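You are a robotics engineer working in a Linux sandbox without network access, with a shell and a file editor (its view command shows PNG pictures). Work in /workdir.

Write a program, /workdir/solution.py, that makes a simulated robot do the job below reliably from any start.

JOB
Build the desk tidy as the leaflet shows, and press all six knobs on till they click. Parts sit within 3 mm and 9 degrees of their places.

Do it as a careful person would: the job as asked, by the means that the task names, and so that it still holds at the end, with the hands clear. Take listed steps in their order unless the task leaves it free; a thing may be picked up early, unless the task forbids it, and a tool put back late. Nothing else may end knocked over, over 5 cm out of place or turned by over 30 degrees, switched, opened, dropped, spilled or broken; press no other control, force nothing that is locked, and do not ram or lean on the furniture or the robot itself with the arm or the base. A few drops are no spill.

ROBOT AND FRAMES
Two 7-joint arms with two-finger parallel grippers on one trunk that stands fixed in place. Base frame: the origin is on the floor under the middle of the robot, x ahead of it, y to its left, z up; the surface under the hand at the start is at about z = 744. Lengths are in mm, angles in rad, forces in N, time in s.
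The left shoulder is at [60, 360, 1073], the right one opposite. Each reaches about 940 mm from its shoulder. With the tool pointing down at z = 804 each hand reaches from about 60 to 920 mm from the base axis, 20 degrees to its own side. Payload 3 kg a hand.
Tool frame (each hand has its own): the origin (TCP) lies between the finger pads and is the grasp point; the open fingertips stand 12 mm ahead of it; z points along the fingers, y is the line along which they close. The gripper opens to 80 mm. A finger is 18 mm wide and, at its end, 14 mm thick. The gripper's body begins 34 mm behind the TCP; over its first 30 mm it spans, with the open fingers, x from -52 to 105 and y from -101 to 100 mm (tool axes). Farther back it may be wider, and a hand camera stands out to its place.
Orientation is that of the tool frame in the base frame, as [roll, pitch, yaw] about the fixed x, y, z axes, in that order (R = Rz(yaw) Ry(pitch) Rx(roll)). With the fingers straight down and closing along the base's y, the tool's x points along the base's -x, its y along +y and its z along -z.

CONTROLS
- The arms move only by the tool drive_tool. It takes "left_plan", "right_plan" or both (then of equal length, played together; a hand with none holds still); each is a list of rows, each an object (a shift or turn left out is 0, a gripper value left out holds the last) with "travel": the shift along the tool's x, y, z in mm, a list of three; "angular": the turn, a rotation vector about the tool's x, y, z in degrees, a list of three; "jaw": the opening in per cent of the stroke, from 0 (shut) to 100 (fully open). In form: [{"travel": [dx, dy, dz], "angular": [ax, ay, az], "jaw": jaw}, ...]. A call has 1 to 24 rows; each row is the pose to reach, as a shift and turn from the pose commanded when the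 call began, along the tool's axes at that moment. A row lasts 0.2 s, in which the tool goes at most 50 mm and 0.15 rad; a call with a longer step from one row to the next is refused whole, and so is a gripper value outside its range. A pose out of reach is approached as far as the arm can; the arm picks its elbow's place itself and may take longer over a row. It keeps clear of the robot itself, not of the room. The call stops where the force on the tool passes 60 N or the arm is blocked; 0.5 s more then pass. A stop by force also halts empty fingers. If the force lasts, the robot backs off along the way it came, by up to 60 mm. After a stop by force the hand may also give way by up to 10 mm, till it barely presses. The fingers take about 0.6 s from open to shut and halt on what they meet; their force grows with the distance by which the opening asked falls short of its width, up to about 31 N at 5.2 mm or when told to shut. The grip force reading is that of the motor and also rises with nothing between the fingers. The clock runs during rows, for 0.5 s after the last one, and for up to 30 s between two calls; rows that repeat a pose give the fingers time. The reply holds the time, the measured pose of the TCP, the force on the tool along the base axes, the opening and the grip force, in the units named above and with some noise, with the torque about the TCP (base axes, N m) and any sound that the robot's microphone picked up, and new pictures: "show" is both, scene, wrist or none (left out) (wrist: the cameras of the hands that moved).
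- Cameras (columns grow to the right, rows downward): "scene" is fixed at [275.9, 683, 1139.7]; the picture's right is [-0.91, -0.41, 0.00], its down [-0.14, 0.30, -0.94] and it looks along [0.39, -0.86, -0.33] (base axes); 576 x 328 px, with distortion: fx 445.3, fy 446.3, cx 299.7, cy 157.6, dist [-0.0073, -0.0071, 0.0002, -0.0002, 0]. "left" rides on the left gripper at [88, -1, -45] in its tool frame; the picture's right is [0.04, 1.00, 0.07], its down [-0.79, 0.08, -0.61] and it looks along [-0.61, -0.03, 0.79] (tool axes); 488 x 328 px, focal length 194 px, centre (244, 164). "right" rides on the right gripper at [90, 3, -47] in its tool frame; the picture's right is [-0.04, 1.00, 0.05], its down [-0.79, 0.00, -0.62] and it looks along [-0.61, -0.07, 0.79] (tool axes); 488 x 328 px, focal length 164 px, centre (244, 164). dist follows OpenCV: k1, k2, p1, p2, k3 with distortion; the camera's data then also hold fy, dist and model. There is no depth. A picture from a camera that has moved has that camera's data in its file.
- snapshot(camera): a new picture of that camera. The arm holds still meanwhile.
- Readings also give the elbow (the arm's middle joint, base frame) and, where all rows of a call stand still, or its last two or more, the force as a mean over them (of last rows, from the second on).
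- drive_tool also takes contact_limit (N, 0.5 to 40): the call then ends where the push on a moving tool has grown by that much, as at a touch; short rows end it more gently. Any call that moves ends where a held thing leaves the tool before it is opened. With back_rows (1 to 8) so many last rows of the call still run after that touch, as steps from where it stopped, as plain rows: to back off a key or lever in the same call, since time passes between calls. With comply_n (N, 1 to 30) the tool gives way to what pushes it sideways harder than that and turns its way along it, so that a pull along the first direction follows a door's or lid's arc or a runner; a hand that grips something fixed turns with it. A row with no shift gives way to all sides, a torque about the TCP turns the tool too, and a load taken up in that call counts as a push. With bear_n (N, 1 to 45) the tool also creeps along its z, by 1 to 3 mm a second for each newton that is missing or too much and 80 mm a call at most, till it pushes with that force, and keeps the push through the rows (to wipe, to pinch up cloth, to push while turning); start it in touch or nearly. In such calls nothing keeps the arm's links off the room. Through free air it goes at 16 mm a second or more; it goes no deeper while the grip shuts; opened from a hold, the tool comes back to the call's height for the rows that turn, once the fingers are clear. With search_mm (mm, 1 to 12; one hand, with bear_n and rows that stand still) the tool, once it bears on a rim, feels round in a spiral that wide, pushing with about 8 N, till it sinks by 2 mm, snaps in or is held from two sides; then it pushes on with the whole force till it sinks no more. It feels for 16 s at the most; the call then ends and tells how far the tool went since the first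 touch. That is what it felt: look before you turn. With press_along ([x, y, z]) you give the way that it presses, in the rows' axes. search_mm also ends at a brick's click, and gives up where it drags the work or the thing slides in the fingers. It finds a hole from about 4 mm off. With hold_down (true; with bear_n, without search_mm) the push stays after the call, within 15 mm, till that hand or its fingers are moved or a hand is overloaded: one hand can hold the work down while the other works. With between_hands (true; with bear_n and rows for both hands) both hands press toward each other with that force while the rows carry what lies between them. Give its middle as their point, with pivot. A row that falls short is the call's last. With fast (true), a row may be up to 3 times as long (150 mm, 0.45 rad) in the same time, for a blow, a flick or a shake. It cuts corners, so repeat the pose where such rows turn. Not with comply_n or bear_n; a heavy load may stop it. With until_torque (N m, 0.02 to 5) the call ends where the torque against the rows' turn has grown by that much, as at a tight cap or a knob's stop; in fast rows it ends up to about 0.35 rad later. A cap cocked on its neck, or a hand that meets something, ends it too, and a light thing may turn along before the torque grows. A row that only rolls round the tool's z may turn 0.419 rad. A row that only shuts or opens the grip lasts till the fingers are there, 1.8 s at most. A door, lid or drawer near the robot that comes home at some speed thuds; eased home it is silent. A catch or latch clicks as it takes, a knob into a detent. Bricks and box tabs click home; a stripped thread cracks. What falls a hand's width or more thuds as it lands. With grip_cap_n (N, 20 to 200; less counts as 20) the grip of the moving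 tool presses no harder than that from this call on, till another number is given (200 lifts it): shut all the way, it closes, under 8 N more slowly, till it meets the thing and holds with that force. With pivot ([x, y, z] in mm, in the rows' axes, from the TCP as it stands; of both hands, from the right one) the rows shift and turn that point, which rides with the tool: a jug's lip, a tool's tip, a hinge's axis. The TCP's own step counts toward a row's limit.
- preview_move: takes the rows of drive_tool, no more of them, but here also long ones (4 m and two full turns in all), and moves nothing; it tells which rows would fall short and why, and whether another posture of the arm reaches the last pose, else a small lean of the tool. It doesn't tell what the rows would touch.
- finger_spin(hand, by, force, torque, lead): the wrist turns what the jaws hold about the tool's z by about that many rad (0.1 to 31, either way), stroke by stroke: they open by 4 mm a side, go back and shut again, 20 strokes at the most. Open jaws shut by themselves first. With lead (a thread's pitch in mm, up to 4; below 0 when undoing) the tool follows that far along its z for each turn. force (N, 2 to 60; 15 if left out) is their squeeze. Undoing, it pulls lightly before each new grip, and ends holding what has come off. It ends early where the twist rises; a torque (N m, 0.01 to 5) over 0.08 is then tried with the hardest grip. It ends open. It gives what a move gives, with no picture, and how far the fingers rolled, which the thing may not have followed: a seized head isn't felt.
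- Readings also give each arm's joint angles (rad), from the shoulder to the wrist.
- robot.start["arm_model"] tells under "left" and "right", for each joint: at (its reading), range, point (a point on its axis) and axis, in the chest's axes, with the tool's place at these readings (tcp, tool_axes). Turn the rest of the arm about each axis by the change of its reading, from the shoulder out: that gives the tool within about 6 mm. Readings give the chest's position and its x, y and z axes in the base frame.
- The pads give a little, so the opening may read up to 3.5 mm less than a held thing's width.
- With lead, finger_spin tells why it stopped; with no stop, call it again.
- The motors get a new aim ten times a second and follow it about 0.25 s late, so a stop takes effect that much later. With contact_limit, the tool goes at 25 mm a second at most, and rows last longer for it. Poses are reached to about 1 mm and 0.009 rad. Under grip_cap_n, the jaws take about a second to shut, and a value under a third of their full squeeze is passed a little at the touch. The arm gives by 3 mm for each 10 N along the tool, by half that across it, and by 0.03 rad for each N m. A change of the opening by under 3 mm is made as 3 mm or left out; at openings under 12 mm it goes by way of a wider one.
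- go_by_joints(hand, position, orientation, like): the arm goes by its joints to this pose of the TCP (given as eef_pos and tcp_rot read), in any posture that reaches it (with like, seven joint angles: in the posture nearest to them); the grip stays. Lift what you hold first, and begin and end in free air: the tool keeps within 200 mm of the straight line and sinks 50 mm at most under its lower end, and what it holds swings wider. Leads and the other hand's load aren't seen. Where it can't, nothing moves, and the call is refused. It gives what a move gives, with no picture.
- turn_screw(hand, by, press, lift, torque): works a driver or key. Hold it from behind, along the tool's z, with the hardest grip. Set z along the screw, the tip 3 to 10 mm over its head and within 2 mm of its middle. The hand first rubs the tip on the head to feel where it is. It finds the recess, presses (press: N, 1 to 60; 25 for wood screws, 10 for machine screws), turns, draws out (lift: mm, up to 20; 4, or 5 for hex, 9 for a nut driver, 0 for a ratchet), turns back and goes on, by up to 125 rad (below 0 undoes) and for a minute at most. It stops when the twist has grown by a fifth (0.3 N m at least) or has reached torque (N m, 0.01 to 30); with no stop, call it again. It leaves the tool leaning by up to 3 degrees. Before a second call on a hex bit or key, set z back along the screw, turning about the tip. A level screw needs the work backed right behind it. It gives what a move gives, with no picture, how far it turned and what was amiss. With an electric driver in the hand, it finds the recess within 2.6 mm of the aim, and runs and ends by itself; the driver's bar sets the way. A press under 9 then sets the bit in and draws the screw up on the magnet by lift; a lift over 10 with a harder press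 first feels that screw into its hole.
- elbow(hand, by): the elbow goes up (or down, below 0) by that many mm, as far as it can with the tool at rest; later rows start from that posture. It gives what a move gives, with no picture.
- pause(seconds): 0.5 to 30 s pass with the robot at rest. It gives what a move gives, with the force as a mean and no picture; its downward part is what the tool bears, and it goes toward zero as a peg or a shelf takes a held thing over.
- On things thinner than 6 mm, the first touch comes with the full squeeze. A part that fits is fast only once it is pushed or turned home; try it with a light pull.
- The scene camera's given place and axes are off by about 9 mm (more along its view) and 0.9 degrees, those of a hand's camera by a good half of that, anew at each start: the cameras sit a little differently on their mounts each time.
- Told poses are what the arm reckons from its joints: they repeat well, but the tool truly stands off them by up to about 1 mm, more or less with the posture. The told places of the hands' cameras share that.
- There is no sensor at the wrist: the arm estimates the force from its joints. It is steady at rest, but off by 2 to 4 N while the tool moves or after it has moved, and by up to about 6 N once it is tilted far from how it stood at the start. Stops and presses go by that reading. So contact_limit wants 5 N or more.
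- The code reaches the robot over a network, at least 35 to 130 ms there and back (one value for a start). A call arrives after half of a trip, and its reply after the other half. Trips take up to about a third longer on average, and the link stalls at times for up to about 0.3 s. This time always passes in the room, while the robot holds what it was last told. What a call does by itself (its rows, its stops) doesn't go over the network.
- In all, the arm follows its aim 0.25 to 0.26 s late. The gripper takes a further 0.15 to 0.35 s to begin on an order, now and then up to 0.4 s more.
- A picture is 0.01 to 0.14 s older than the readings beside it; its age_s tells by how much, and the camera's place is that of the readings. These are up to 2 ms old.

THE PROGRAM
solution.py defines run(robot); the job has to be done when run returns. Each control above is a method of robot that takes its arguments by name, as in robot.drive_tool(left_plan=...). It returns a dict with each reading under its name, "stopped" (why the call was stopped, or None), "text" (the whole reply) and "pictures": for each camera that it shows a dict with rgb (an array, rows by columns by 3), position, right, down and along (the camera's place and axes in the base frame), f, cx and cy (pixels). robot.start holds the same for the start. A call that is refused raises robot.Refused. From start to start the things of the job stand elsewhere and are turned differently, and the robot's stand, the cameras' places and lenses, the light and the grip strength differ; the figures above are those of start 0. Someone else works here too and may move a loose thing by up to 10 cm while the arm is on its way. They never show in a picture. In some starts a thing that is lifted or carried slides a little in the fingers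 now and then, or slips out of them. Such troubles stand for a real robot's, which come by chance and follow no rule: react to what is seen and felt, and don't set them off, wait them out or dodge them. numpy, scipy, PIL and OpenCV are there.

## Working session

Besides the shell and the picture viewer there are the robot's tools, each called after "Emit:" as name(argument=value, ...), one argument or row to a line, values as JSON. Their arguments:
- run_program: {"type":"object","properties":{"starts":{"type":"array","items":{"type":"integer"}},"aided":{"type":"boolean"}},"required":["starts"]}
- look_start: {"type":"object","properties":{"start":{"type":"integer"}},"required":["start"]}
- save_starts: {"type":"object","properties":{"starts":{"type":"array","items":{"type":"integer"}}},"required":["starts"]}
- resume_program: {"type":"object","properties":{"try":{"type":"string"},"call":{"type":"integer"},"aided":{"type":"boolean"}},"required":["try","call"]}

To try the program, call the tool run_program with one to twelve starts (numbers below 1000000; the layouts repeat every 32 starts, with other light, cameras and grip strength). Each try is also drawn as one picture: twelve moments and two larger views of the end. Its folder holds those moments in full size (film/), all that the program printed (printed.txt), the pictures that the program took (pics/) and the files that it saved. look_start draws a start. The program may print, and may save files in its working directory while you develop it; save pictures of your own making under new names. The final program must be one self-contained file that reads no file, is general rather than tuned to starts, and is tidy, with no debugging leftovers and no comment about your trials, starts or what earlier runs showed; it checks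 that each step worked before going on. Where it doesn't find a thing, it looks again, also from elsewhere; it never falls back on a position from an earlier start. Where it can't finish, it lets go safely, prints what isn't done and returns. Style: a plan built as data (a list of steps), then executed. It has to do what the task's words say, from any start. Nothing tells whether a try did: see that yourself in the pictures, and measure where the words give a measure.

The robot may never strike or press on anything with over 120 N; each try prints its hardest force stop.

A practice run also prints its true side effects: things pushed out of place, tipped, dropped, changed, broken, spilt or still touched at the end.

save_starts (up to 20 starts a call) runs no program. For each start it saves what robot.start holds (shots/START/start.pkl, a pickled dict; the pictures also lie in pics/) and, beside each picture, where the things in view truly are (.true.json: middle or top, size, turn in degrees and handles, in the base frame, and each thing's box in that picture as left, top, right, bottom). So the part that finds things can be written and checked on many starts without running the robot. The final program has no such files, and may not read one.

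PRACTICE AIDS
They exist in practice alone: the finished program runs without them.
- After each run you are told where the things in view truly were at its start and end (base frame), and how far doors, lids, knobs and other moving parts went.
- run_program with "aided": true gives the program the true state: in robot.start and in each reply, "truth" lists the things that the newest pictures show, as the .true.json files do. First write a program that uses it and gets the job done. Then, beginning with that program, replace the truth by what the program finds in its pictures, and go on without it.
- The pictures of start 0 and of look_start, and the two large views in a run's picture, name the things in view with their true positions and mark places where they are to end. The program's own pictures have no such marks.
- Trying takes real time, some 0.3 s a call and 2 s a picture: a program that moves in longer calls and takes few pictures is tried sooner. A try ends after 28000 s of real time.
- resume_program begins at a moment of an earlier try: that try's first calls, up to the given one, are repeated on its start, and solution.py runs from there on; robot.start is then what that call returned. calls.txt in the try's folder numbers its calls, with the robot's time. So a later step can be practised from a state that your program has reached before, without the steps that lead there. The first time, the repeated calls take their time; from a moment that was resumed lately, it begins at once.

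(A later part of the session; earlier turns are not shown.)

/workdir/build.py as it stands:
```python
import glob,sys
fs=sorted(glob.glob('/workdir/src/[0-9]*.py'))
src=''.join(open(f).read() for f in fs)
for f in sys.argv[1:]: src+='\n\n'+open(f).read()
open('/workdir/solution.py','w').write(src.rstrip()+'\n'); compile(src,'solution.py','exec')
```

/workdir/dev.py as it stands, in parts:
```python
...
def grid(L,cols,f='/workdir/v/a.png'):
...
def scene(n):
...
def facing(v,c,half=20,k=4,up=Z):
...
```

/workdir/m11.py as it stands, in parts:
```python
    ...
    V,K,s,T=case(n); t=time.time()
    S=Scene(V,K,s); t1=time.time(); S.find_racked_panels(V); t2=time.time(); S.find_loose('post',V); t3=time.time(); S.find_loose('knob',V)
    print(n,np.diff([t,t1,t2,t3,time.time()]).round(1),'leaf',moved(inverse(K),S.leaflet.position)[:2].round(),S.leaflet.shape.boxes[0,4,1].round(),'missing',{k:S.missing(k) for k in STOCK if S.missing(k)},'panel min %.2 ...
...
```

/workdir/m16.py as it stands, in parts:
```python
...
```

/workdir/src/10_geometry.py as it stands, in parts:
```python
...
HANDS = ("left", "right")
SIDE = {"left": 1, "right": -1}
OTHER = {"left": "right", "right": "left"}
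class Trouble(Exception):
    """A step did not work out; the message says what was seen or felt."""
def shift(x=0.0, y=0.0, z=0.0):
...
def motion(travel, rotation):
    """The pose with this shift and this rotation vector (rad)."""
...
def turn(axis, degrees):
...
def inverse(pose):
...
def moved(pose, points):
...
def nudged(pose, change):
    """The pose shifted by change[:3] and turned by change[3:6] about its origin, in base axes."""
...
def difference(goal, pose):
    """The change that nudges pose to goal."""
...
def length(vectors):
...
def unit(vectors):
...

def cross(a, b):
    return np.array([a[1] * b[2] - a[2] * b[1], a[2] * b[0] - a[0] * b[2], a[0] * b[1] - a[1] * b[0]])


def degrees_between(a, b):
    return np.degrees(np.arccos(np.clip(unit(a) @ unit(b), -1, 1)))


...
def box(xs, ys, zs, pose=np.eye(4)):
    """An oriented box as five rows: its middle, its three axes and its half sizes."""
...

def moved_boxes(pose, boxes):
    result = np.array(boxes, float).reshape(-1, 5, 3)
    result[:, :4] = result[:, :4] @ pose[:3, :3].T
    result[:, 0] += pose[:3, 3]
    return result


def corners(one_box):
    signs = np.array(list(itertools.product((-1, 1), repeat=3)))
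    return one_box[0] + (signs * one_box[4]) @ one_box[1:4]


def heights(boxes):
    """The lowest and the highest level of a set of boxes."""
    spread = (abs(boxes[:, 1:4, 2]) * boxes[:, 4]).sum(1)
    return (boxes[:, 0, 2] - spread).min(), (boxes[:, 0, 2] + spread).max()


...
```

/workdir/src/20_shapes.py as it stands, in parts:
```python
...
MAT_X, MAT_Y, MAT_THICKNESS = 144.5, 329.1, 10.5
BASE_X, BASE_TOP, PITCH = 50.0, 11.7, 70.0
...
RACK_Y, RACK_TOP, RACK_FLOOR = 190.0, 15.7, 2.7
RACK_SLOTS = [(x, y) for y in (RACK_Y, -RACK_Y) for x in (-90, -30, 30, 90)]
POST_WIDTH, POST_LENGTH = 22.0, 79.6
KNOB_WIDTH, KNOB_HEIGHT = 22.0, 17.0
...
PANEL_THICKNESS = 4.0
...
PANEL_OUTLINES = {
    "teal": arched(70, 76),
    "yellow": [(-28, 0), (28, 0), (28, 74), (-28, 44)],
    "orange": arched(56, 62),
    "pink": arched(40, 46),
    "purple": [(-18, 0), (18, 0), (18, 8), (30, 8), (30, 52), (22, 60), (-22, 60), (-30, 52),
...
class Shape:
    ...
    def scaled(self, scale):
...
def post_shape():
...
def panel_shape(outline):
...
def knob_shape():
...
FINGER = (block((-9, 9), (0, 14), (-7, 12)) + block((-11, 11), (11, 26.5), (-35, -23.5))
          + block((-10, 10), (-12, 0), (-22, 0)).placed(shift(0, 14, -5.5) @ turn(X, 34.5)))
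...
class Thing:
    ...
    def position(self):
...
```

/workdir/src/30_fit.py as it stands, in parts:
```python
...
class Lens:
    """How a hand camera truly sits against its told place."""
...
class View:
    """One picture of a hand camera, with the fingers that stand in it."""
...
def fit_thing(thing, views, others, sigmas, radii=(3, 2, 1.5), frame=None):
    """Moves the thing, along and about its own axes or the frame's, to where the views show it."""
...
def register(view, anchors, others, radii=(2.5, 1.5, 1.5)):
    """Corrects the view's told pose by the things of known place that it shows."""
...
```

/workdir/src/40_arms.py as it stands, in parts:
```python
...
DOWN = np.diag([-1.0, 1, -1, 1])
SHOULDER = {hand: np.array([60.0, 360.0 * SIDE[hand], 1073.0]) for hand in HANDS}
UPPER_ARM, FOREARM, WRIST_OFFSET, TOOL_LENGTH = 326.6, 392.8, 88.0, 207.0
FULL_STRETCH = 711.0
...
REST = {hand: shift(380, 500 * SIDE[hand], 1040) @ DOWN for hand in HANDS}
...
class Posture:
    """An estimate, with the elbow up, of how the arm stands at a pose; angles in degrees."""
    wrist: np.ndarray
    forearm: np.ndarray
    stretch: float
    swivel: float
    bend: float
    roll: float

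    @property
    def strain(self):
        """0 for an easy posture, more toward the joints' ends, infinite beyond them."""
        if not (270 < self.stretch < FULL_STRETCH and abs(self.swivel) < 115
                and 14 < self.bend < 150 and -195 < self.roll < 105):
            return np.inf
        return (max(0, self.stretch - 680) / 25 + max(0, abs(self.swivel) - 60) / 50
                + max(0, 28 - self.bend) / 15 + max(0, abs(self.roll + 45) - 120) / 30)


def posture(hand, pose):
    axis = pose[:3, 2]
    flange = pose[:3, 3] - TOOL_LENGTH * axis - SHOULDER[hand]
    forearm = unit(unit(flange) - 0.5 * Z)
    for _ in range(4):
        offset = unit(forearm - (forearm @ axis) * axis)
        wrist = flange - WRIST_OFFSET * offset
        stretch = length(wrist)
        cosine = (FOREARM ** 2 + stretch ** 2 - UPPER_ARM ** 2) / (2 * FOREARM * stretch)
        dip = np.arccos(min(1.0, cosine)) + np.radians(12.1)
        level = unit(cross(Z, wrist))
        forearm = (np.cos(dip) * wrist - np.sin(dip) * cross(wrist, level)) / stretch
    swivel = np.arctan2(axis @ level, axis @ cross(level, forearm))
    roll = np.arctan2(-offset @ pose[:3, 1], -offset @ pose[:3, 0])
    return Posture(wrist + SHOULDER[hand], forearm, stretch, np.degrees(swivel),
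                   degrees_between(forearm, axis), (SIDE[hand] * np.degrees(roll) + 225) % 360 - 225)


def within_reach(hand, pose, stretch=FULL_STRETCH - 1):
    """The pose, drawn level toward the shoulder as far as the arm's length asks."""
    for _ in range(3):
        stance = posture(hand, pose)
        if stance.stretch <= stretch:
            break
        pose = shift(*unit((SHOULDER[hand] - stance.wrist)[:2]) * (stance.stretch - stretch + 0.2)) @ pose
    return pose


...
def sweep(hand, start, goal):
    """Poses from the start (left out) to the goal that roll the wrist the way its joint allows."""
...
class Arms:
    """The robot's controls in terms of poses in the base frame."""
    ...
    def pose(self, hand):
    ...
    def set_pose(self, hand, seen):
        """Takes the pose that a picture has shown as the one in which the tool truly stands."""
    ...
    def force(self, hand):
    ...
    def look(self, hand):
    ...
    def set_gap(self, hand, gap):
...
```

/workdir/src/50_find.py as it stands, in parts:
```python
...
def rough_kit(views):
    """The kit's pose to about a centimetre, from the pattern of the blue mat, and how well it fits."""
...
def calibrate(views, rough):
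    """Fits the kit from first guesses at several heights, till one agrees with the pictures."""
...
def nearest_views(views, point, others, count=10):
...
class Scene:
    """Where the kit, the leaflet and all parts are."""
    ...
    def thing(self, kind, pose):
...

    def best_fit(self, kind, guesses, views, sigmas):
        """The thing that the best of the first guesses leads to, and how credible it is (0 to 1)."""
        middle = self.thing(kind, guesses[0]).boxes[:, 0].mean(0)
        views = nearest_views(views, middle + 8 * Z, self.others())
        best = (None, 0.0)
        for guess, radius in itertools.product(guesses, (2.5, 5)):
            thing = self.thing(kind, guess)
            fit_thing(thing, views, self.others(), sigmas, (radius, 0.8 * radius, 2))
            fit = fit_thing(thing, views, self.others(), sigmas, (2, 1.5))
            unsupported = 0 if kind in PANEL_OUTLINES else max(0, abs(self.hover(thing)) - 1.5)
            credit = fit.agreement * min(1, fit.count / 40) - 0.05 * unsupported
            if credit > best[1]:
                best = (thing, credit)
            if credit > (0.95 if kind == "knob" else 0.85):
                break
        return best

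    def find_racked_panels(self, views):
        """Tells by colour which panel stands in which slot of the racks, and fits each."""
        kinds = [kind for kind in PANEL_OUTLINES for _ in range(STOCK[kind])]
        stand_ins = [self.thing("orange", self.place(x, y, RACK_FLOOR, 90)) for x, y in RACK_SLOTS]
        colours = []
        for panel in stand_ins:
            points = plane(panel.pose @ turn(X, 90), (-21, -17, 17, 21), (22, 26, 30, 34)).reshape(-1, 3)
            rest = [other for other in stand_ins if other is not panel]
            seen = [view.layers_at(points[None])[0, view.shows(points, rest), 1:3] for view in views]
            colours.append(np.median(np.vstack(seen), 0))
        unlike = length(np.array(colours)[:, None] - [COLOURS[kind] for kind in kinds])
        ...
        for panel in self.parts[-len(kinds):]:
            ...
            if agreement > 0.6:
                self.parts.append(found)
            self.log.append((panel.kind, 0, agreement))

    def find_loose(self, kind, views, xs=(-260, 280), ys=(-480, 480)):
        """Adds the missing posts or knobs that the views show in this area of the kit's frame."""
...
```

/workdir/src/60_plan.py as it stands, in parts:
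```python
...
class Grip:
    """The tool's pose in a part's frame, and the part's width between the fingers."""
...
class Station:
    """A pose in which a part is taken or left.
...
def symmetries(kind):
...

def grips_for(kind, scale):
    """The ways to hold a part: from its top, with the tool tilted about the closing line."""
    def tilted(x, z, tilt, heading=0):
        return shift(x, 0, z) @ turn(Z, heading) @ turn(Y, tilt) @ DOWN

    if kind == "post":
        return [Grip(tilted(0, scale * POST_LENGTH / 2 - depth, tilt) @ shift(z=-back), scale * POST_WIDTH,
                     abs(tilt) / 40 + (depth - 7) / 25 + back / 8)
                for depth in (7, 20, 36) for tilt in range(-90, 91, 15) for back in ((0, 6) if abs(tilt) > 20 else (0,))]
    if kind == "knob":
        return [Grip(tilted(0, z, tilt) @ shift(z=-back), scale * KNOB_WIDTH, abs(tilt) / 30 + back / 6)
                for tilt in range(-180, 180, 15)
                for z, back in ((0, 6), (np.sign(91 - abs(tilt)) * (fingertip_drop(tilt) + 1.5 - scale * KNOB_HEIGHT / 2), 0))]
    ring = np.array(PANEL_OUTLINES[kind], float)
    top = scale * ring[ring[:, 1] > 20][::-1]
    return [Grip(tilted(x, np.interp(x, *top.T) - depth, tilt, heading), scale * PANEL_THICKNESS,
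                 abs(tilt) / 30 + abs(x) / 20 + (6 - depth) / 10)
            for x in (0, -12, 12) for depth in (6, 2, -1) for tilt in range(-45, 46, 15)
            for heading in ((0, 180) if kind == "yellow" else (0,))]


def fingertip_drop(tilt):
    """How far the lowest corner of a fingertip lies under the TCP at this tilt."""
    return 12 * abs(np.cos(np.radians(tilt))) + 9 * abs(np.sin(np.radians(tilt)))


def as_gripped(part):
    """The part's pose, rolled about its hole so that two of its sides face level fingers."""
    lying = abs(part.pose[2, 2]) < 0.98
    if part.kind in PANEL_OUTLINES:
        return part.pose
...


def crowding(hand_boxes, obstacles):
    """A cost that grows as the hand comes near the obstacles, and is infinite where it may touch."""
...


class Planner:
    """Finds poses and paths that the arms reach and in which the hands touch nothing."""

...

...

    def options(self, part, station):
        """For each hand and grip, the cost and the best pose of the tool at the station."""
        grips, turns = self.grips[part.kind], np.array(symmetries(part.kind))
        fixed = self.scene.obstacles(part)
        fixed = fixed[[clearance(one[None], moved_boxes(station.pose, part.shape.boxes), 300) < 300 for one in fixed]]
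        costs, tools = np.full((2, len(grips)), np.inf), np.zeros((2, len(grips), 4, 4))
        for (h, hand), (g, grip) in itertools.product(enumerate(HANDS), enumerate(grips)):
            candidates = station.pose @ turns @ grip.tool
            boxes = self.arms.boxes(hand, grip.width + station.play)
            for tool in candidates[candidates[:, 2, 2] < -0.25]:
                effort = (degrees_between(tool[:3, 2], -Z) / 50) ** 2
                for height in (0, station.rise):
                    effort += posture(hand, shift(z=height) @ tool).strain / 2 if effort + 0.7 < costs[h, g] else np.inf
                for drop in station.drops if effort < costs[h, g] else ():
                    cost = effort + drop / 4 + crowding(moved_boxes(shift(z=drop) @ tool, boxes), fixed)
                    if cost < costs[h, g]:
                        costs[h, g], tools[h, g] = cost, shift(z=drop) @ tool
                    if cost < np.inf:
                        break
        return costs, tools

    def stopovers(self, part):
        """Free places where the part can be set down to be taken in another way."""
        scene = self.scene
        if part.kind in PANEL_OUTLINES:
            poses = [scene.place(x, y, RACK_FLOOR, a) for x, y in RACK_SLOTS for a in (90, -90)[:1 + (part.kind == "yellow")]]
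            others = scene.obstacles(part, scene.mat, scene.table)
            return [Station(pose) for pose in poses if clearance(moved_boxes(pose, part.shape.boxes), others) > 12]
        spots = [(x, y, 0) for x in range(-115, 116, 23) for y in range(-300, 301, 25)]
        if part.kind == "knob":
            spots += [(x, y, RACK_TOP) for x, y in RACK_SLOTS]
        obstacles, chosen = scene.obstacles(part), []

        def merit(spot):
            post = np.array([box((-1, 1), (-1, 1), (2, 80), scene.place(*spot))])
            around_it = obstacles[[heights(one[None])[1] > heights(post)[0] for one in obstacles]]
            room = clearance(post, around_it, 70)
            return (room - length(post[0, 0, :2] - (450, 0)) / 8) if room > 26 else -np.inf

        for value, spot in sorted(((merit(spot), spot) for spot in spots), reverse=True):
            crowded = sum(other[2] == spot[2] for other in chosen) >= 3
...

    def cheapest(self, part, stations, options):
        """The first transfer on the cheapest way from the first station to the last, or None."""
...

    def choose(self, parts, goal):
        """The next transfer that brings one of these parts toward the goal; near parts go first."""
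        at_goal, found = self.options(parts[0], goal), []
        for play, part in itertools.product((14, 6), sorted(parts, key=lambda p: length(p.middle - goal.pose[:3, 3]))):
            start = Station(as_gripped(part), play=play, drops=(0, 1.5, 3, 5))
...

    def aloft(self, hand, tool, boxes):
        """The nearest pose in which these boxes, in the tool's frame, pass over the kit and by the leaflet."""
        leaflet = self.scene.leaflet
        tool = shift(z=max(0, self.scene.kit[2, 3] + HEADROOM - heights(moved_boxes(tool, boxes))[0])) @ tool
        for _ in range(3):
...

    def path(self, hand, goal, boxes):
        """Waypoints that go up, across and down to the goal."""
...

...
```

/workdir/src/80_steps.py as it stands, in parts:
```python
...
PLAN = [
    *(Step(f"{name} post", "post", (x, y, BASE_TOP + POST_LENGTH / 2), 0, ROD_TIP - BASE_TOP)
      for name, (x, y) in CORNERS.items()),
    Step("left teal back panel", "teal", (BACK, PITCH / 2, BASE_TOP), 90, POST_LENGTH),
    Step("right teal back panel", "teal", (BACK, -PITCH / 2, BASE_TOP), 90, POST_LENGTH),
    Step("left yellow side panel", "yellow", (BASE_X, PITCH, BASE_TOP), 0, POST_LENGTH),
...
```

```bash
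cd /workdir && python - <<'E'
p='src/10_geometry.py'; s=open(p).read()
i=s.index('def cross'); j=s.index('def degrees_between')
s=s[:i]+'''def dot(a, b):
    return (a * b).sum(-1)


def cross(a, b):
    return a[..., [1, 2, 0]] * b[..., [2, 0, 1]] - a[..., [2, 0, 1]] * b[..., [1, 2, 0]]


'''+s[j:]
s=s.replace("np.clip(unit(a) @ unit(b), -1, 1)","np.clip(dot(unit(a), unit(b)), -1, 1)")
i=s.index('def moved_boxes'); j=s.index('def corners')
s=s[:i]+'''def moved_boxes(pose, boxes):
    """The boxes at one pose, or at each of a stack of poses."""
    result = boxes @ np.swapaxes(pose[..., None, :3, :3], -1, -2)
    result[..., 0, :] += pose[..., None, :3, 3]
    result[..., 4, :] = boxes[:, 4]
    return result


'''+s[j:]
i=s.index('def heights')
s=s[:i]+'''def extents(boxes):
    """How far each box reaches from its middle along the base's axes."""
    return np.einsum("nij,ni->nj", abs(boxes[:, 1:4]), boxes[:, 4])


def lowest(boxes):
    return (boxes[:, 0] - extents(boxes))[:, 2].min()


def gaps(first, second, enough):
    """For each first box, the gap to the nearest second one, by separating axes; below 0 they overlap."""
    apart = abs(first[:, None, 0] - second[None, :, 0]) - extents(first)[:, None] - extents(second)[None]
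    i, j = np.nonzero((apart[..., 0] < enough) & (apart[..., 1] < enough) & (apart[..., 2] < enough))
    a, b = first[i], second[j]
    skew = cross(a[:, 1:4, None], b[:, None, 1:4]).reshape(-1, 9, 3) + 1e-6 * Z
    axes = np.concatenate([a[:, 1:4], b[:, 1:4], unit(skew), unit(a[:, :1] - b[:, :1] + 1e-6)], 1)
    spans = abs(axes @ (a[:, 0] - b[:, 0])[:, :, None])
    for boxes in (a, b):
        spans -= abs(axes @ boxes[:, 1:4].transpose(0, 2, 1)) @ boxes[:, 4, :, None]
    result = np.full(len(first), float(enough))
    np.minimum.at(result, i, spans[..., 0].max(1))
    return result


def clearance(first, second, enough=30.0):
    return gaps(first, second, enough).min()


'''
open(p,'w').write(s)
p='src/40_arms.py'; s=open(p).read()
i=s.index('    @property\n    def strain'); j=s.index('def within_reach')
s=s[:i]+'''    @property
    def strain(self):
        """0 for an easy posture, more toward the joints' ends, infinite beyond them."""
        possible = ((270 < self.stretch) & (self.stretch < FULL_STRETCH) & (abs(self.swivel) < 115)
                    & (14 < self.bend) & (self.bend < 150) & (abs(self.roll + 45) < 150))
        excess = [(self.stretch - 680) / 20, (abs(self.swivel) - 60) / 40, (28 - self.bend) / 10,
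                  (abs(self.roll + 45) - 120) / 30]
        return np.where(possible, np.maximum(excess, 0).sum(0), np.inf)


def posture(hand, pose):
    """The posture at one pose, or at each of a stack of poses."""
    axis = pose[..., :3, 2]
    flange = pose[..., :3, 3] - TOOL_LENGTH * axis - SHOULDER[hand]
    forearm = unit(unit(flange) - 0.5 * Z)
    for _ in range(4):
        offset = unit(cross(axis, cross(forearm, axis)))
        wrist = flange - WRIST_OFFSET * offset
        stretch = length(wrist)
        cosine = (FOREARM ** 2 + stretch ** 2 - UPPER_ARM ** 2) / (2 * FOREARM * stretch)
        dip = (np.arccos(np.minimum(1.0, cosine)) + np.radians(12.1))[..., None]
        level = unit(cross(Z, wrist))
        forearm = unit(np.cos(dip) * wrist - np.sin(dip) * cross(wrist, level))
    swivel = np.arctan2(dot(axis, level), dot(axis, cross(level, forearm)))
    roll = np.arctan2(dot(-offset, pose[..., :3, 1]), dot(-offset, pose[..., :3, 0]))
    return Posture(wrist + SHOULDER[hand], forearm, stretch, np.degrees(swivel),
                   degrees_between(forearm, axis), (SIDE[hand] * np.degrees(roll) + 225) % 360 - 225)


'''+s[j:]
open(p,'w').write(s)
p='src/60_plan.py'; s=open(p).read()
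i=s.index('def grips_for'); j=s.index('def as_gripped')
s=s[:i]+'''def grips_for(kind, scale):
    """The ways to hold a part: from its top, with the tool tilted about the closing line."""
    def tilted(x, z, tilt, heading=0):
        return shift(x, 0, z) @ turn(Z, heading) @ turn(Y, tilt) @ DOWN

    if kind == "post":
        for depth, tilt, back in itertools.product((1, 7, 20, 36), range(-120, 121, 10), (0, 6)):
            if not back or (abs(tilt) > 20 and depth > 1):
                yield Grip(tilted(0, scale * POST_LENGTH / 2 - depth, tilt) @ shift(z=-back), scale * POST_WIDTH,
                           abs(tilt) / (40 if depth > 1 else 25) + abs(depth - 7) / 25 + back / 10)
    elif kind == "knob":
        for tilt in range(-165, 166, 15):
            fingertip = 12 * abs(np.cos(np.radians(tilt))) + 9 * abs(np.sin(np.radians(tilt)))
            raised = np.sign(91 - abs(tilt)) * (fingertip + 1.5 - scale * KNOB_HEIGHT / 2)
            yield Grip(tilted(0, raised, tilt), scale * KNOB_WIDTH, abs(tilt) / 30)
            yield Grip(tilted(0, 0, tilt) @ shift(z=-6), scale * KNOB_WIDTH, 1 + abs(tilt) / 60)
    else:
        ring = scale * np.array(PANEL_OUTLINES[kind], float)
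        top, half = ring[ring[:, 1] > 20][::-1], ring[:, 0].max()
        for heading in (0, 180) if kind == "yellow" else (0,):
            for x, depth, tilt in itertools.product((0, -12, 12), (6, 2, -1), range(-40, 41, 10)):
                yield Grip(tilted(x, np.interp(x, *top.T) - depth, tilt, heading), scale * PANEL_THICKNESS,
                           abs(tilt) / 30 + abs(x) / 20 + (6 - depth) / 10)
            for depth, tilt, back in itertools.product((2, 9), range(-90, 91, 10), (0, 9)):
                if not back or (abs(tilt) > 20 and depth > 2):
                    yield Grip(tilted(0, top[:, 1].min() - depth, tilt, heading + 90) @ shift(z=-back), 2 * half,
                               3 + abs(tilt) / 60 + back / 10)


'''+s[j:]
i=s.index('def crowding'); j=s.index('class Planner')
s=s[:i]+'''def crowding(tools, boxes, obstacles):
    """For each pose, a cost that grows as the hand comes near the obstacles; infinite where it may touch."""
    room = gaps(moved_boxes(tools, boxes).reshape(-1, 5, 3), obstacles, 10).reshape(len(tools), len(boxes))
    fingers, body = (part.min(1) for part in np.split(room, [2 * len(FINGER.boxes)], 1))
    return np.where((fingers > 0.8) & (body > 2), (4 - fingers).clip(0) / 4 + 8 / body.clip(2), np.inf)


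'''+s[j:]
i=s.index('    def options'); j=s.index('    def cheapest')
s=s[:i]+'''    def options(self, part, station):
        """For each hand and grip, the cost and the best pose of the tool at the station."""
        grips, obstacles = self.grips[part.kind], self.scene.obstacles(part)
        obstacles = obstacles[gaps(obstacles, moved_boxes(station.pose, part.shape.boxes), 280) < 280]
        widths = np.array([grip.width for grip in grips])
        tools = station.pose @ np.array(symmetries(part.kind)) @ np.array([grip.tool for grip in grips])[:, None]
        tools, costs = np.array([tools, tools]), np.full((2, *tools.shape[:2]), np.inf)
        for hand, tool, cost in zip(HANDS, tools, costs):
            lean = degrees_between(tool[..., :3, 2], -Z)
            effort = np.maximum(*(posture(hand, shift(z=z) @ tool).strain for z in (0, station.rise)))
            effort += np.where(lean < 72, np.square(lean / 50), np.inf)
            for width, drop in itertools.product(set(widths), station.drops):
                untried = (widths == width)[:, None] & (effort < np.inf) & (cost == np.inf)
                raised = shift(z=drop) @ tool[untried]
                extra = crowding(raised, self.arms.boxes(hand, width + station.play), obstacles)
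                cost[untried] = effort[untried] + drop / 4 + extra
                tool[untried & (cost < np.inf)] = raised[extra < np.inf]
        return costs.min(2), np.take_along_axis(tools, costs.argmin(2)[..., None, None, None], 2)[:, :, 0]

    def free_spots(self, part, spots, count):
        """Some of the spots, well apart, that have the most room and are nearest to the robot."""
        obstacles, chosen = self.scene.obstacles(part), []
        poles = np.array([box((-1, 1), (-1, 1), (2, 80), self.scene.place(*spot)) for spot in spots])
        room = gaps(poles, obstacles[(obstacles[:, 0] + extents(obstacles))[:, 2] > lowest(poles)], 70)
        for i in np.argsort(length(poles[:, 0, :2] - (450, 0)) / 8 - room):
            if room[i] > 26 and all(length(np.subtract(spots[i], other)) > 70 for other in chosen):
                chosen.append(spots[i])
        return chosen[:count]

    def stopovers(self, part):
        """Free places where the part can be set down to be taken in another way."""
        place = self.scene.place
        spots = self.free_spots(part, [(x, y, 0) for x in range(-105, 106, 21) for y in range(-290, 291, 20)], 4)
        if part.kind == "post":
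            poses = [place(x, y, POST_LENGTH / 2, a) for x, y, _ in spots for a in (0, 30, 60)]
            poses += [place(x, y, POST_WIDTH / 2, a) @ turn(Y, 90) for x, y, _ in spots for a in (0, 90)]
        elif part.kind == "knob":
            poses = [place(x, y, KNOB_HEIGHT / 2) for x, y, _ in spots]
            spots = spots[:1] + self.free_spots(part, [(x, y, RACK_TOP) for x, y in RACK_SLOTS], 3)
            poses += [place(x, y, z + KNOB_WIDTH / 2, a) @ turn(Y, 90) for x, y, z in spots for a in (90, -90)]
        else:
            headings = (90, -90) if part.kind == "yellow" else (90,)
            poses = [place(x, y, RACK_FLOOR, a) for x, y in RACK_SLOTS for a in headings]
        others = self.scene.obstacles(part, self.scene.mat, self.scene.table)
        return [Station(pose, drops=(0, 2, 4)) for pose in poses
                if clearance(moved_boxes(pose, part.shape.boxes), others) > 12
                and (part.kind in PANEL_OUTLINES or clearance(moved_boxes(pose, part.shape.boxes), self.scene.mat.boxes) > -2)]

'''+s[j:]
s=s.replace("sorted(parts, key=lambda p: length(p.middle - goal.pose[:3, 3]))","sorted(parts, key=self.urgency)").replace("toward the goal; near parts go first.","toward the goal.")
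s=s.replace('''    def choose(''','''    def urgency(self, part):
        """Lower for parts near the tidy's back, which it shuts off as it grows; for panels, near its front."""
        return length(part.middle - self.scene.place(-100 if part.kind in PANEL_OUTLINES else 170, 0, 0)[:3, 3])

    def choose(''')
s=s.replace("heights(moved_boxes(tool, boxes))[0]","lowest(moved_boxes(tool, boxes))")
open(p,'w').write(s)
s=open('m11.py').read().replace("S=Scene(V,K,s);","S=Scene(V,K,s); [register(v,[S.mat,S.base],[S.mat,S.base]) for v in V];"); open('m11.py','w').write(s)
E
python m11.py 105 127 132 | cut -c1-250; python m16.py
```

```text
105 [4.1 0.8 5.9 1. ] leaf [200. 131.] 217.0 missing {} panel min 0.83 p1.0:93 p0.9:91 p0.9:91 p0.9:91 p0.8:93 p0.5:0 p0.4:0 p0.4:44 p0.4:0 p0.4:0 p0.3:89 k1.0:100 k1.0:99 k0.9:100 k0.9:100 k0.8:99 k0.8:98
   knob tilts [0, 2, 0, 2, 2, 1]
127 [3.5 0.9 3.4 1.1] leaf [216.  79.] 217.0 missing {} panel min 0.67 p0.9:94 p0.9:95 p0.7:92 p0.6:77 p0.6:93 p0.4:86 k1.0:95 k0.9:98 k0.8:98 k0.8:96 k0.8:95 k0.7:98
   BAD teal [-0.02  2.55] 0 0 0
   knob tilts [2, 0, 2, 3, 1, 1]
132 [3.8 1.1 4.2 3.2] leaf [220. -79.] 217.0 missing {} panel min 0.64 p1.0:89 p0.9:89 p0.8:92 p0.8:90 p0.7:87 p0.4:0 p0.4:0 p0.4:0 p0.3:90 k0.7:97 k0.7:97 k0.7:97 k0.7:100 k0.7:90 k0.7:97
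   knob tilts [1, 2, 3, 2, 30, 2]
   back left post left 25.4 [164, 71, 14] lean11 hd-3 -> [-105, 108, 17] lean-10 hd-90
   back left post right 14.9 [-105, 86, 17] lean20 hd90 -> [-42, -296, 44] lean-70 hd-90
105 poL2 poL25 poR15 poL2 poR2 poR2 poR2 poR2 teL2 teL2 yeL2 yeR2 puR3 orL4 piL4 piR4 knL3 knL3 knL3 knR3 knR3 knL3  4
   back left post left 11.1 [129, 254, 72] lean-40 hd-144 -> [-84, -30, 72] lean-40 hd-120
   front middle post right 18.8 [164, -23, 13] lean11 hd1 -> [-102, -30, 17] lean0 hd0
   front middle post right 8.4 [-120, -30, 18] lean-40 hd-180 -> [15, -5, 88] lean50 hd90
   purple divider left 20.2 [85, 190, 59] lean30 hd0 -> [-35, -190, 53] lean30 hd0
127 poR2 poL11 poR2 poR2 poR19 poR8 poR2 poL2 teR2 teR2 yeL6 yeR2 puL20 puR3 orR4 piR4 piR4 knR3 knR3 knR3 knR3 knR4 knL3  5
   back left post right 17.1 [169, -235, 7] lean-9 hd-179 -> [-72, 30, 17] lean-10 hd0
   back left post right 7.8 [-142, 30, 17] lean-50 hd-180 -> [81, 70, 89] lean40 hd0
   purple divider left 8.7 [30, 190, 56] lean0 hd-90 -> [-90, 190, 56] lean0 hd-90
   back right knob left 25.2 [-178, -129, 9] lean30 hd-40 -> [-90, 196, 32] lean-60 hd90
   back right knob right 7.4 [-90, 187, 34] lean30 hd90 -> [85, -76, 103] lean-60 hd-90
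128 poL5 poR17 poR8 poR2 poR2 poR2 poR2 teR3 teR2 yeR2 yeR2 puL9 puR3 orL6 piR4 piR4 knR4 knR3 knL25 knR7 knL3 knR3 knR3  4
   front right post left 11.0 [-160, -136, 6] lean20 hd-177 -> [9, -70, 91] lean-70 hd180
129 poR2 poL2 poR2 poR2 poL11 poR2 teR2 teL2 yeL2 yeL2 puR3 orL4 piR4 piR4 knL3 knL3 knR3 knL4 knR3 knR3  2
   back middle post left 21.1 [160, 32, 10] lean9 hd11 -> [-118, -70, 17] lean10 hd0
   back left post right 12.9 [-121, -70, 17] lean-50 hd-180 -> [-84, 66, 77] lean40 hd90
130 poL21 poL2 poR13 poL2 poR3 poL2 poL2 poL2 teL2 teL2 yeL2 yeR4 puL3 orL4 piL4 piR5 knR4 knL3 knL3 knL3 knL3 knL3  3
131 poL2 poR2 poR2 poL2 poR6 poR2 teL2 teL2 yeR2 yeL2 puL3 orR4 piL4 piR4 knL3 knL3 knL3 knL4 knL3 knR3  1
   back middle post right 19.4 [153, 34, 16] lean5 hd-17 -> [-117, 110, 17] lean0 hd0
132 poR19 poR7 poR2 poL2 poL2 poR2 poL2 teL2 teL2 yeL2 yeR2 puL3 orR4 piR4 piL5 knL3 knR3 knR3 knR3 knL3 knL3  3
   back left post right 7.5 [123, -326, 72] lean9 hd18 -> [-63, -90, 72] lean10 hd180
   front right post left 10.4 [-1, 438, 7] lean-30 hd80 -> [15, -65, 98] lean60 hd-90
   front left post left 7.9 [-86, 434, 6] lean-50 hd91 -> [15, 74, 89] lean40 hd-90
   purple divider right 7.5 [90, -190, 63] lean10 hd90 -> [50, -35, 65] lean10 hd90
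138 poL2 poR8 poL2 poL2 poR2 poL10 poL8 teL2 teL2 yeL2 yeL2 puR8 orL4 piL4 piL4 knR5 knL3 knL3 knL3 knL3 knL3  3
   back middle post left 12.0 [180, 240, 8] lean-30 hd172 -> [85, 5, 98] lean60 hd-90
141 poL12 poL2 poR2 poR2 poL2 poR2 teL2 teR2 yeR2 yeR2 puL3 orL4 piL4 piL4 knL3 knR3 knL5 knR3 knR3 knL4  2
   back right post right 7.0 [102, -434, 6] lean-49 hd-90 -> [85, -74, 89] lean40 hd90
147 poR2 poL2 poR7 poL2 poL2 poL2 teR2 teL2 yeR2 yeL2 puL3 orL4 piL4 piR4 knL3 knL3 knL3 knL3 knL3 knR3  1
   back right post left 22.8 [164, 142, 9] lean5 hd0 -> [-105, -30, 17] lean0 hd-90
   back right post left 13.6 [-105, -15, 17] lean20 hd-90 -> [-110, -53, 75] lean-70 hd-150
154 poR2 poL2 poL23 poL14 poL2 poR2 poL2 poR2 teL2 teL2 yeL2 yeR2 puR3 orR4 piL4 piL4 knR4 knL3 knL3 knR3 knR3 knL3  5
155 poR3 poL2 poR2 poR2 poR2 poR2 teL2 teR2 yeL2 yeL4 puL4 orL4 piR6 piR4 knR3 knL3 knR3 knL3 knR7 knR3  1
   back middle post left 19.7 [187, -142, 12] lean19 hd4 -> [-39, 275, 41] lean-70 hd60
157 poL20 poL2 poL2 poR2 poR2 poL2 poR2 teL2 teL2 yeR2 yeR2 puL3 orR4 piL4 piL4 knL4 knR4 knL3 knR3 knL3 knR3  2
   front right post right 12.2 [-221, 174, 8] lean-29 hd177 -> [-39, -275, 75] lean60 hd120
158 poL2 poL2 poL2 poL2 poR12 poR2 poL2 teL2 teR2 yeL2 yeL2 puR3 orR4 piL4 piR4 knL4 knR4 knL3 knR3 knL3 knL4  3
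```

```bash
cd /workdir
python - <<'E'
p='src/50_find.py'; s=open(p).read()
s=s.replace('''    def best_fit(''','''    def settle(self, thing):
        """Stands a thing that seems to rest flat exactly on the level under it."""
        upward = abs(thing.pose[2, :3]).argmax()
        axis = thing.pose[:3, upward] * np.sign(thing.pose[2, upward])
        if degrees_between(axis, Z) < (9 if thing.kind == "knob" and upward == 2 else 2.5):
            thing.pose = nudged(thing.pose, np.r_[0, 0, 0, cross(axis, self.kit[:3, 2])])
        foot = moved(inverse(self.kit) @ thing.pose, np.vstack(thing.shape.solids))[:, 2].min()
        error = min(self.scale * np.array(LEVELS) - foot, key=abs)
        if abs(error) < 2:
            thing.pose = shift(z=error) @ thing.pose
        return thing

    def best_fit(''')
s=s.replace("self.parts.append(found)","self.parts.append(self.settle(found))").replace("xs=(-260, 280), ys=(-480, 480)","xs=(-290, 290), ys=(-530, 530)")
s=s.replace("middle = self.thing(kind, guesses[0]).boxes[:, 0].mean(0)\n        views = nearest_views(views, middle + 8 * Z","views = nearest_views(views, self.thing(kind, guesses[0]).middle + 8 * Z")
open(p,'w').write(s)
p='src/20_shapes.py'; s=open(p).read()
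s=s.replace("POST_WIDTH, POST_LENGTH =","LEVELS = (-MAT_THICKNESS, -0.4, RACK_FLOOR, BASE_TOP, RACK_TOP)\nPOST_WIDTH, POST_LENGTH =")
open(p,'w').write(s)
E
mv src/80_steps.py src/70_steps.py
cat > src/80_build.py <<'E'
# ---------------------------------------------------------------- doing the steps

# Poses from which the left hand looks over its half of the kit: x, y, height, heading and dip.
SURVEY = [(-90, 290, 165, 60, 20), (-130, 300, 165, 0, 20), (-20, 330, 165, -50, 20), (140, 310, 165, 0, 10),
          (130, 270, 160, -150, 10), (120, 90, 150, -170, 10), (20, 70, 140, -170, 0), (20, 70, 140, -85, 0),
          (20, 70, 140, 0, 0), (20, 70, 140, 60, 0), (10, 90, 150, 55, 35), (-120, 90, 160, 0, 35),
          (-90, 130, 150, -100, 35), (110, 170, 160, -20, 5), (-40, 200, 260, 0, 10)]
ON_THE_SPOT = (2, 2, 0.1, 0.002, 0.002, 0.1)


class Builder:
    """Carries out the plan's steps and keeps the scene up to date."""

    def __init__(self, robot):
        self.arms = Arms(robot)
        self.scene = self.planner = None
        self.hand = HANDS[0]
        self.held, self.in_hand = None, None

    def survey(self):
        """Finds the kit, calibrates the cameras on it, and locates every part."""
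        arms = self.arms
        views = [arms.look(hand) for hand in HANDS]
        for hand in sorted(HANDS, key=lambda hand: SIDE[hand] * arms.pose(hand)[1, 3]):
            overview = shift(540, 230 * SIDE[hand], 1030) @ turn(Y, 15) @ DOWN
            arms.drive(hand, sweep(hand, arms.aim[hand], overview), settle=2)
        views += [arms.look(hand) for hand in HANDS]
        rough = rough_kit(views)[0]
        for self.hand in HANDS:
            hand, idle = self.hand, OTHER[self.hand]
            arms.drive(idle, sweep(idle, arms.aim[idle], REST[idle]), settle=0)
            for x, y, z, heading, dip in SURVEY:
                pose = rough @ shift(x, y * SIDE[hand], z) @ turn(Z, heading * SIDE[hand]) @ turn(Y, dip) @ DOWN
                pose = within_reach(hand, pose, 700)
                if posture(hand, pose).strain < np.inf:
                    arms.drive(hand, sweep(hand, arms.aim[hand], pose), settle=2)
                    views.append(arms.look(hand))
        scene = self.scene = Scene(views, *calibrate(views, rough))
        fit_thing(scene.base, views, [scene.mat], (1, 1, 0.01, 1e-4, 1e-4, 0.01))
        for view in views:
            register(view, [scene.mat, scene.base], [scene.mat, scene.base])
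        scene.find_racked_panels(views)
        scene.find_loose("post", views)
        scene.find_loose("knob", views)
        self.planner = Planner(scene, arms)
        return views

    def use(self, hand):
        """Makes this the working hand; the other one goes out of its way."""
        if hand != self.hand:
            self.travel(REST[self.hand], settle=0)
            self.hand = hand

    def drive(self, waypoints, **options):
        stopped = self.arms.drive(self.hand, waypoints, **options)
        if self.held:
            self.held.pose = self.arms.pose(self.hand) @ self.in_hand
        return stopped

    def load(self, gap=None):
        """The boxes of the working hand and of what it holds, in the tool's frame."""
        boxes = self.arms.boxes(self.hand, gap or self.arms.gap(self.hand))
        return np.vstack([boxes, moved_boxes(self.in_hand, self.held.shape.boxes)]) if self.held else boxes

    def travel(self, goal, gap=None, settle=2):
        stopped = self.drive(self.planner.path(self.hand, goal, self.load(gap)), settle=settle)
        if stopped:
            raise Trouble(f"the arm stopped on its way ({stopped})")
        if gap is not None:
            self.arms.set_gap(self.hand, gap)

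    def observe(self, anchors=None):
        """A picture from the working hand, which also tells exactly where that hand is."""
        scene, view = self.scene, self.arms.look(self.hand)
        register(view, scene.others(self.held), scene.others())
        if anchors:
            register(view, anchors, scene.others(), (1.5, 1.5))
        self.arms.set_pose(self.hand, view.tool)
        if self.held:
            self.held.pose = view.tool @ self.in_hand
        return view

    def refit(self, part, views, sigmas=ON_THE_SPOT):
        return fit_thing(part, views, self.scene.others(), sigmas, frame=shift(*part.position))

    def pick(self, transfer):
        """Takes the part after a close look at it, and lifts it."""
        part, width = transfer.part, transfer.grip.width
        self.use(transfer.hand)
        hold = inverse(part.pose) @ transfer.take
        offset = transfer.take[:3, 3] - part.position
        self.travel(self.planner.aloft(self.hand, shift(z=40) @ transfer.take, self.load()), width + transfer.start.play)
        views = []
        for height in (transfer.start.rise, 0):
            views.append(self.observe())
            fit = self.refit(part, views)
            if fit.count > 15 and fit.agreement < 0.55:
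                raise Trouble(f"the {part.kind} is not where it was")
            take = part.pose @ hold
            if height:
                self.drive(self.planner.descent(self.hand, shift(z=height) @ take), settle=2)
            elif self.drive([take], step=5, contact_limit=10):
                raise Trouble(f"the hand met something above the {part.kind}")
        gap = self.arms.set_gap(self.hand, 0)
        if abs(gap - width + 1) > 2.5:
            raise Trouble(f"the fingers closed to {gap:.1f} mm on the {part.kind}")
        self.held, self.in_hand = part, clamped(part, inverse(self.arms.pose(self.hand)) @ part.pose)

    def check_hold(self, view):
        """Measures how the part sits in the fingers."""
        fit = fit_thing(self.held, [view], self.scene.others(), (0.5, 0.2, 0.5, 0.003, 0.01, 0.005), frame=view.tool)
        self.in_hand = inverse(view.tool) @ self.held.pose
        return fit

    def steer(self, goal, point):
        """Moves on so that the held part comes to the goal, the point of it most of all."""
        aim = goal @ inverse(self.held.pose) @ self.arms.aim[self.hand]
        return self.drive([aim], step=6, settle=1, contact_limit=8)


E
python - <<'E'
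p='/workdir/src/60_plan.py'; s=open(p).read()
i=s.index('    def path')
s=s[:i]+'''    def descent(self, hand, goal, start=None):
        """Waypoints that lead down to the goal from the start, or from where the tool is."""
        height = (self.arms.aim[hand] if start is None else start)[2, 3] - goal[2, 3]
        return [within_reach(hand, shift(z=z) @ goal) for z in np.arange(15, height - 10, 35)[::-1]] + [goal]

    def path(self, hand, goal, boxes):
        """Waypoints that go up, across and down to the goal."""
        start = self.arms.aim[hand]
        first, last = self.aloft(hand, start, boxes), self.aloft(hand, goal, boxes)
        across = [self.aloft(hand, tool, boxes) for tool in sweep(hand, first, last)]
        return self.descent(hand, start, first)[-2::-1] + [first, first, *across, last] + self.descent(hand, goal, last)


'''
s=s.replace('''def crowding(''','''def clamped(part, pose):
    """Where a part at this pose in the tool's frame comes to lie once the fingers have closed on it."""
    if part.kind == "knob":
        across = unit(cross(pose[:3, 2], cross(Y, pose[:3, 2])))
    else:
        nearest = abs(pose[1, :2]).argmax()
        across = pose[:3, nearest] * np.sign(pose[1, nearest])
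    pose = motion((0, 0, 0), unit(cross(across, Y)) * np.radians(degrees_between(across, Y))) @ pose
    return shift(y=-pose[1, 3]) @ pose


def crowding(''')
open(p,'w').write(s)
E
cat > t_common.py <<'E'
import pickle,time
np.set_printoptions(precision=2,suppress=True,linewidth=200)
def d6(a,b):
    d=difference(a,b); d[3:]=np.degrees(d[3:]); return d
def pack(v): return dict(hand=v.hand,tool=v.tool,told=v.told,inner=v.inner,rgb=v.rgb.astype('u1'),gap=getattr(v,'gap',80),err=v.lens.error)
def save_state(b,name):
    S=b.scene
    pickle.dump(dict(kit=S.kit,scale=S.scale,base=S.base.pose,leaf=(S.leaflet.pose,S.leaflet.shape.boxes[0]),parts=[(p.kind,p.pose,p.built_in) for p in S.parts],lens={h:b.arms.lens[h].error for h in HANDS},mount=b.arms.mount,hand=b.hand,aim=b.arms.aim,bias=b.arms.bias),open(name,'wb'))
E
cat > t_show.py <<'E'
def run(robot):
    b=Builder(robot); b.survey(); S=b.scene; A=b.arms; shots=[]
    for kind in ('purple','teal','yellow','pink','post','knob'):
        st=[s for s in PLAN if s.kind==kind][0]
        part=min((p for p in S.parts if p.kind==kind and abs(p.pose[2,2])>.99),key=lambda p:p.position[0]); home=part.pose.copy()
        here=Station(as_gripped(part),drops=(0,1.5)); o=b.planner.options(part,here)
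        tr=b.planner.cheapest(part,[here,here],[o,o]); b.pick(tr); h=b.hand; back=A.aim[h].copy()
        print(kind,h,'gap',A.gap(h),tr.grip.width,A.reading[h+'_grasp_force'],'miss',d6(tr.take,A.pose(h)))
        b.travel(shift(430,40*SIDE[h],1010)@DOWN); before=b.in_hand; v=b.observe(); f=b.check_hold(v); print('  hold',f.agreement,f.count,d6(b.in_hand,before),f.spread); shots.append((kind,pack(v),part.pose))
        g=OTHER[h]
        A.drive(g,sweep(g,A.aim[g],shift(430,150*SIDE[g],1010)@turn(Z,-90*SIDE[g])@turn(Y,-30)@DOWN),gap=80,settle=2)
        shots.append((kind,pack(A.look(g)),part.pose))
        A.drive(g,[shift(430,30*SIDE[g],930)@turn(Z,-90*SIDE[g])@turn(Y,-55)@DOWN@shift(z=-110),shift(430,70*SIDE[g],960)@turn(Z,-90*SIDE[g])@turn(Y,-55)@DOWN],settle=2) if 0 else None
        A.drive(g,sweep(g,A.aim[g],REST[g]),settle=0)
        b.travel(shift(z=25)@back)
        for z in (22,20,18,16):
            r=b.steer(shift(z=z)@back@b.in_hand,None); print('  steer',r,d6(shift(z=z)@back,A.pose(h)),A.force(h))
        print('  down',b.drive([shift(z=-17)@A.aim[h]],step=3,contact_limit=8),d6(back,A.pose(h)),A.force(h))
        A.set_gap(h,tr.grip.width+12); b.held=None; part.pose=home
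    b.travel(REST[b.hand]); print(A.reading['text'])
    pickle.dump((shots,S.scale),open('shots.pkl','wb')); save_state(b,'state.pkl'); print(' '*2500)
E
python build.py t_common.py t_show.py
```

```text
(no output)
```

Emit:
run_program(
  starts=[134],
  aided=true,
)

```text
start 134: the program ran to its end; ended at 337 s after 189 calls; force stops 0; side effects: none; picture: runs/009_start134/film.png
truly, at the start (base frame, mm): grooved post middle [501.0, -19.0, 782.0], turned -152.0 degrees; grooved post middle [516.0, 26.0, 782.0], turned 163.0 degrees; grooved post middle [735.0, 294.0, 782.0], turned 166.0 degrees; grooved post middle [563.0, -67.0, 782.0], turned -13.0 degrees; grooved post middle [719.0, -343.0, 772.0], turned 83.0 degrees; grooved post middle [752.0, -114.0, 782.0], turned 143.0 degrees; teal tidy panel middle [611.0, -182.0, 783.0], turned 94.0 degrees; teal tidy panel middle [585.0, 192.0, 783.0], turned 94.0 degrees; yellow tidy panel middle [525.0, 188.0, 782.0], turned -86.0 degrees; yellow tidy panel middle [670.0, -178.0, 782.0], turned 94.0 degrees; orange tidy panel middle [703.0, 201.0, 776.0], turned 94.0 degrees; purple divider middle [729.0, -174.0, 775.0], turned 94.0 degrees; pink tidy panel middle [552.0, -186.0, 769.0], turned 94.0 degrees; pink tidy panel middle [644.0, 196.0, 769.0], turned -86.0 degrees; raspberry knob middle [483.0, 87.0, 751.0], turned 158.0 degrees; raspberry knob middle [510.0, -234.0, 751.0], turned 47.0 degrees
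truly, at the end (base frame, mm): grooved post middle [501.0, -19.0, 782.0], turned -152.0 degrees; grooved post middle [516.0, 26.0, 782.0], turned 163.0 degrees; grooved post middle [735.0, 294.0, 782.0], turned 166.0 degrees; grooved post middle [563.0, -67.0, 782.0], turned -13.0 degrees; grooved post middle [719.0, -343.0, 772.0], turned 83.0 degrees; grooved post middle [752.0, -114.0, 782.0], turned 143.0 degrees; teal tidy panel middle [611.0, -182.0, 783.0], turned 94.0 degrees; teal tidy panel middle [584.0, 194.0, 783.0], turned 94.0 degrees; yellow tidy panel middle [526.0, 185.0, 782.0], turned -86.0 degrees; yellow tidy panel middle [670.0, -178.0, 782.0], turned 94.0 degrees; orange tidy panel middle [703.0, 201.0, 776.0], turned 94.0 degrees; purple divider middle [730.0, -173.0, 775.0], turned 94.0 degrees; pink tidy panel middle [552.0, -186.0, 769.0], turned 94.0 degrees; pink tidy panel middle [644.0, 196.0, 769.0], turned -86.0 degrees; raspberry knob middle [483.0, 87.0, 751.0], turned 157.0 degrees; raspberry knob middle [510.0, -234.0, 751.0], turned 47.0 degrees
```

```bash
cd /workdir && cut -c1-220 runs/009_start134/printed.txt | grep -v '^ *$' | head -44; cat >> dev.py <<'E'
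def unpack(o):
    t=o['told']; I=o['inner']
    return View(dict(position=t[:3,3],right=t[:3,0],down=t[:3,1],along=t[:3,2],f=I[0,0],fy=I[1,1],cx=I[0,2]+.5,cy=I[1,2]+.5,rgb=o['rgb']),o['hand'],Lens(o['err']),o['tool'],o.get('gap',80))
def shape_of(kind,s): return (post_shape() if kind=='post' else knob_shape() if kind=='knob' else panel_shape(PANEL_OUTLINES[kind])).scaled(s)
E
cat > m19.py <<'E'
from dev import *
shots,s=pickle.load(open('runs/009_start134/shots.pkl','rb')); L=[]
for k,o,P in shots[0::2]+shots[1::2]:
    v=unpack(o); t=Thing(k,shape_of(k,s),P); L.append(facing(v,t.middle,50,2.6))
grid(L,6)
E
python m19.py
```

```text
purple right gap 3.7 3.957413725264609 54.1 miss [ 0.21  0.96 -0.56  0.13  0.04  0.29]
  hold 0.8181818 55 [-0.37  0.28  0.06 -0.   -0.11  0.1 ] [0.35 0.08 0.28 0.   0.01 0.  ]
  steer None [ 0.1   0.18 -0.56 -0.01  0.07 -0.25] [0.4 1.6 1.6]
  steer None [-0.3   0.38  0.04 -0.12  0.06 -0.25] [0.3 1.1 1.8]
  steer None [ 0.5  -0.32  0.14 -0.12  0.06  0.26] [-0.2  1.1  2. ]
  steer None [-0.5  -0.12  0.44  0.3  -0.21 -0.19] [0.5 0.8 2.3]
  down None [-0.6  -0.22 -1.16  0.3  -0.21 -0.14] [ 0.6 -0.7  5.1]
teal right gap 3.7 3.957413725264609 54.3 miss [-0.5   0.   -0.63  0.07 -0.13 -0.41]
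  hold 0.8727273 55 [-0.09  0.29  0.23 -0.12  0.14  0.04] [0.42 0.12 0.29 0.   0.01 0.  ]
  steer None [-0.4   0.16  0.16  0.21  0.07 -0.13] [2.  1.7 1.1]
  steer None [ 0.4  -0.24 -0.34  0.21  0.07 -0.13] [1.4 1.7 1.5]
  steer None [-0.3   0.46  0.06 -0.53 -0.11 -0.13] [1.4 1.1 1.2]
  steer None [ 0.5  -0.34  0.06  0.21  0.07  0.38] [2.  0.4 1.6]
  down None [ 0.3  -0.64 -1.04  0.09  0.06  0.38] [ 1.3 -1.2  5.5]
yellow right gap 3.7 3.957413725264609 53.7 miss [ 0.3   0.09  0.43 -0.04  0.07 -0.05]
  hold 0.9117647 68 [-0.14 -0.01 -0.1   0.04  0.1   0.09] [0.41 0.11 0.25 0.   0.01 0.  ]
  steer None [ 0.02 -0.04 -0.38 -0.13  0.08  0.02] [1.3 0.9 2.1]
  steer None [ 0.52  0.56  0.22  0.3  -0.19  0.02] [1.9 0.9 1.8]
  steer None [ 0.12 -0.14  0.02 -0.13  0.08  0.02] [2.5 0.5 2.1]
  steer None [-0.08 -0.34  0.32 -0.13  0.08  0.02] [2.6 0.3 2.2]
  down None [-0.48  0.16  1.22 -0.13  0.08  0.02] [2.2 1.7 2.2]
pink left gap 3.1 3.957413725264609 54.0 miss [ 0.76  0.04 -0.74  0.03  0.05 -0.9 ]
  hold 0.95238096 21 [-0.25  0.1  -0.33 -0.06  0.07  0.07] [0.4  0.12 0.36 0.   0.01 0.  ]
  steer None [-0.18  0.85 -0.51  0.16  0.07 -0.01] [0.1 0.5 0.7]
  steer None [-0.08 -0.65 -0.01 -0.09 -0.41 -0.01] [-1.9  1.8  1.8]
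  steer None [-0.08  0.45  0.39 -0.27  0.33 -0.01] [0.8 0.9 2.9]
  steer None [ 0.22 -0.05 -0.21  0.16  0.01 -0.01] [0.2 0.3 0.5]
  down None [ 0.02 -0.05 -0.51  0.15  0.13 -0.01] [1.5 1.5 4.9]
post left gap 21.8 21.76577548895535 53.5 miss [ 0.15  0.05 -0.8  -0.18  0.17  0.55]
  hold 0.9893617 94 [-0.35 -0.15  0.31  0.17  0.23 -0.05] [0.25 0.05 0.12 0.   0.   0.  ]
  steer None [ 0.35  0.37  0.07  0.07  0.09 -0.03] [0.8 1.  0.5]
  steer None [ 0.05 -0.63  0.67  0.07  0.09 -0.03] [-1.1  1.2  0.7]
  steer None [-0.25  1.07 -0.33 -0.29 -0.36 -0.03] [-0.2  0.1  0.5]
  steer None [-0.15 -0.63 -0.33  0.01  0.06 -0.03] [-0.6  1.4 -1.1]
  down stopped in row 7 (left hand): the force on the tool changed by as much as was asked; the commanded pose now lies on the row's line, as far along as the tool got [-0.15 -0.63 -1.13  0.01  0.06 -0.03] [1.  0.5 3.5]
knob right gap 20.7 21.76577548895535 53.9 miss [ 4.29 -0.85  0.01 -0.18 -0.09 -0.98]
  hold 1.0 24 [ 0.46 -0.07 -0.09  0.01 -0.08  0.  ] [0.34 0.12 0.22 0.   0.01 0.  ]
  steer None [ 0.83  0.04  0.11  0.09  0.24 -0.19] [1.2 2.3 3. ]
  steer None [-0.87 -0.46  0.21  0.09  0.24 -0.19] [1.1 2.1 3. ]
  steer None [ 0.23 -0.06  0.31  0.15 -0.46  0.33] [2.5 1.9 3.3]
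  steer None [ 0.13  0.24 -0.39 -0.3  -0.18 -0.19] [2.8 1.9 3.1]
  down None [-0.27 -0.06 -0.59 -0.26 -0.07 -0.19] [2.3 1.9 5.5]
t: 337.0
left_eef_pos: [380.1, 499.8, 1040.3]
```

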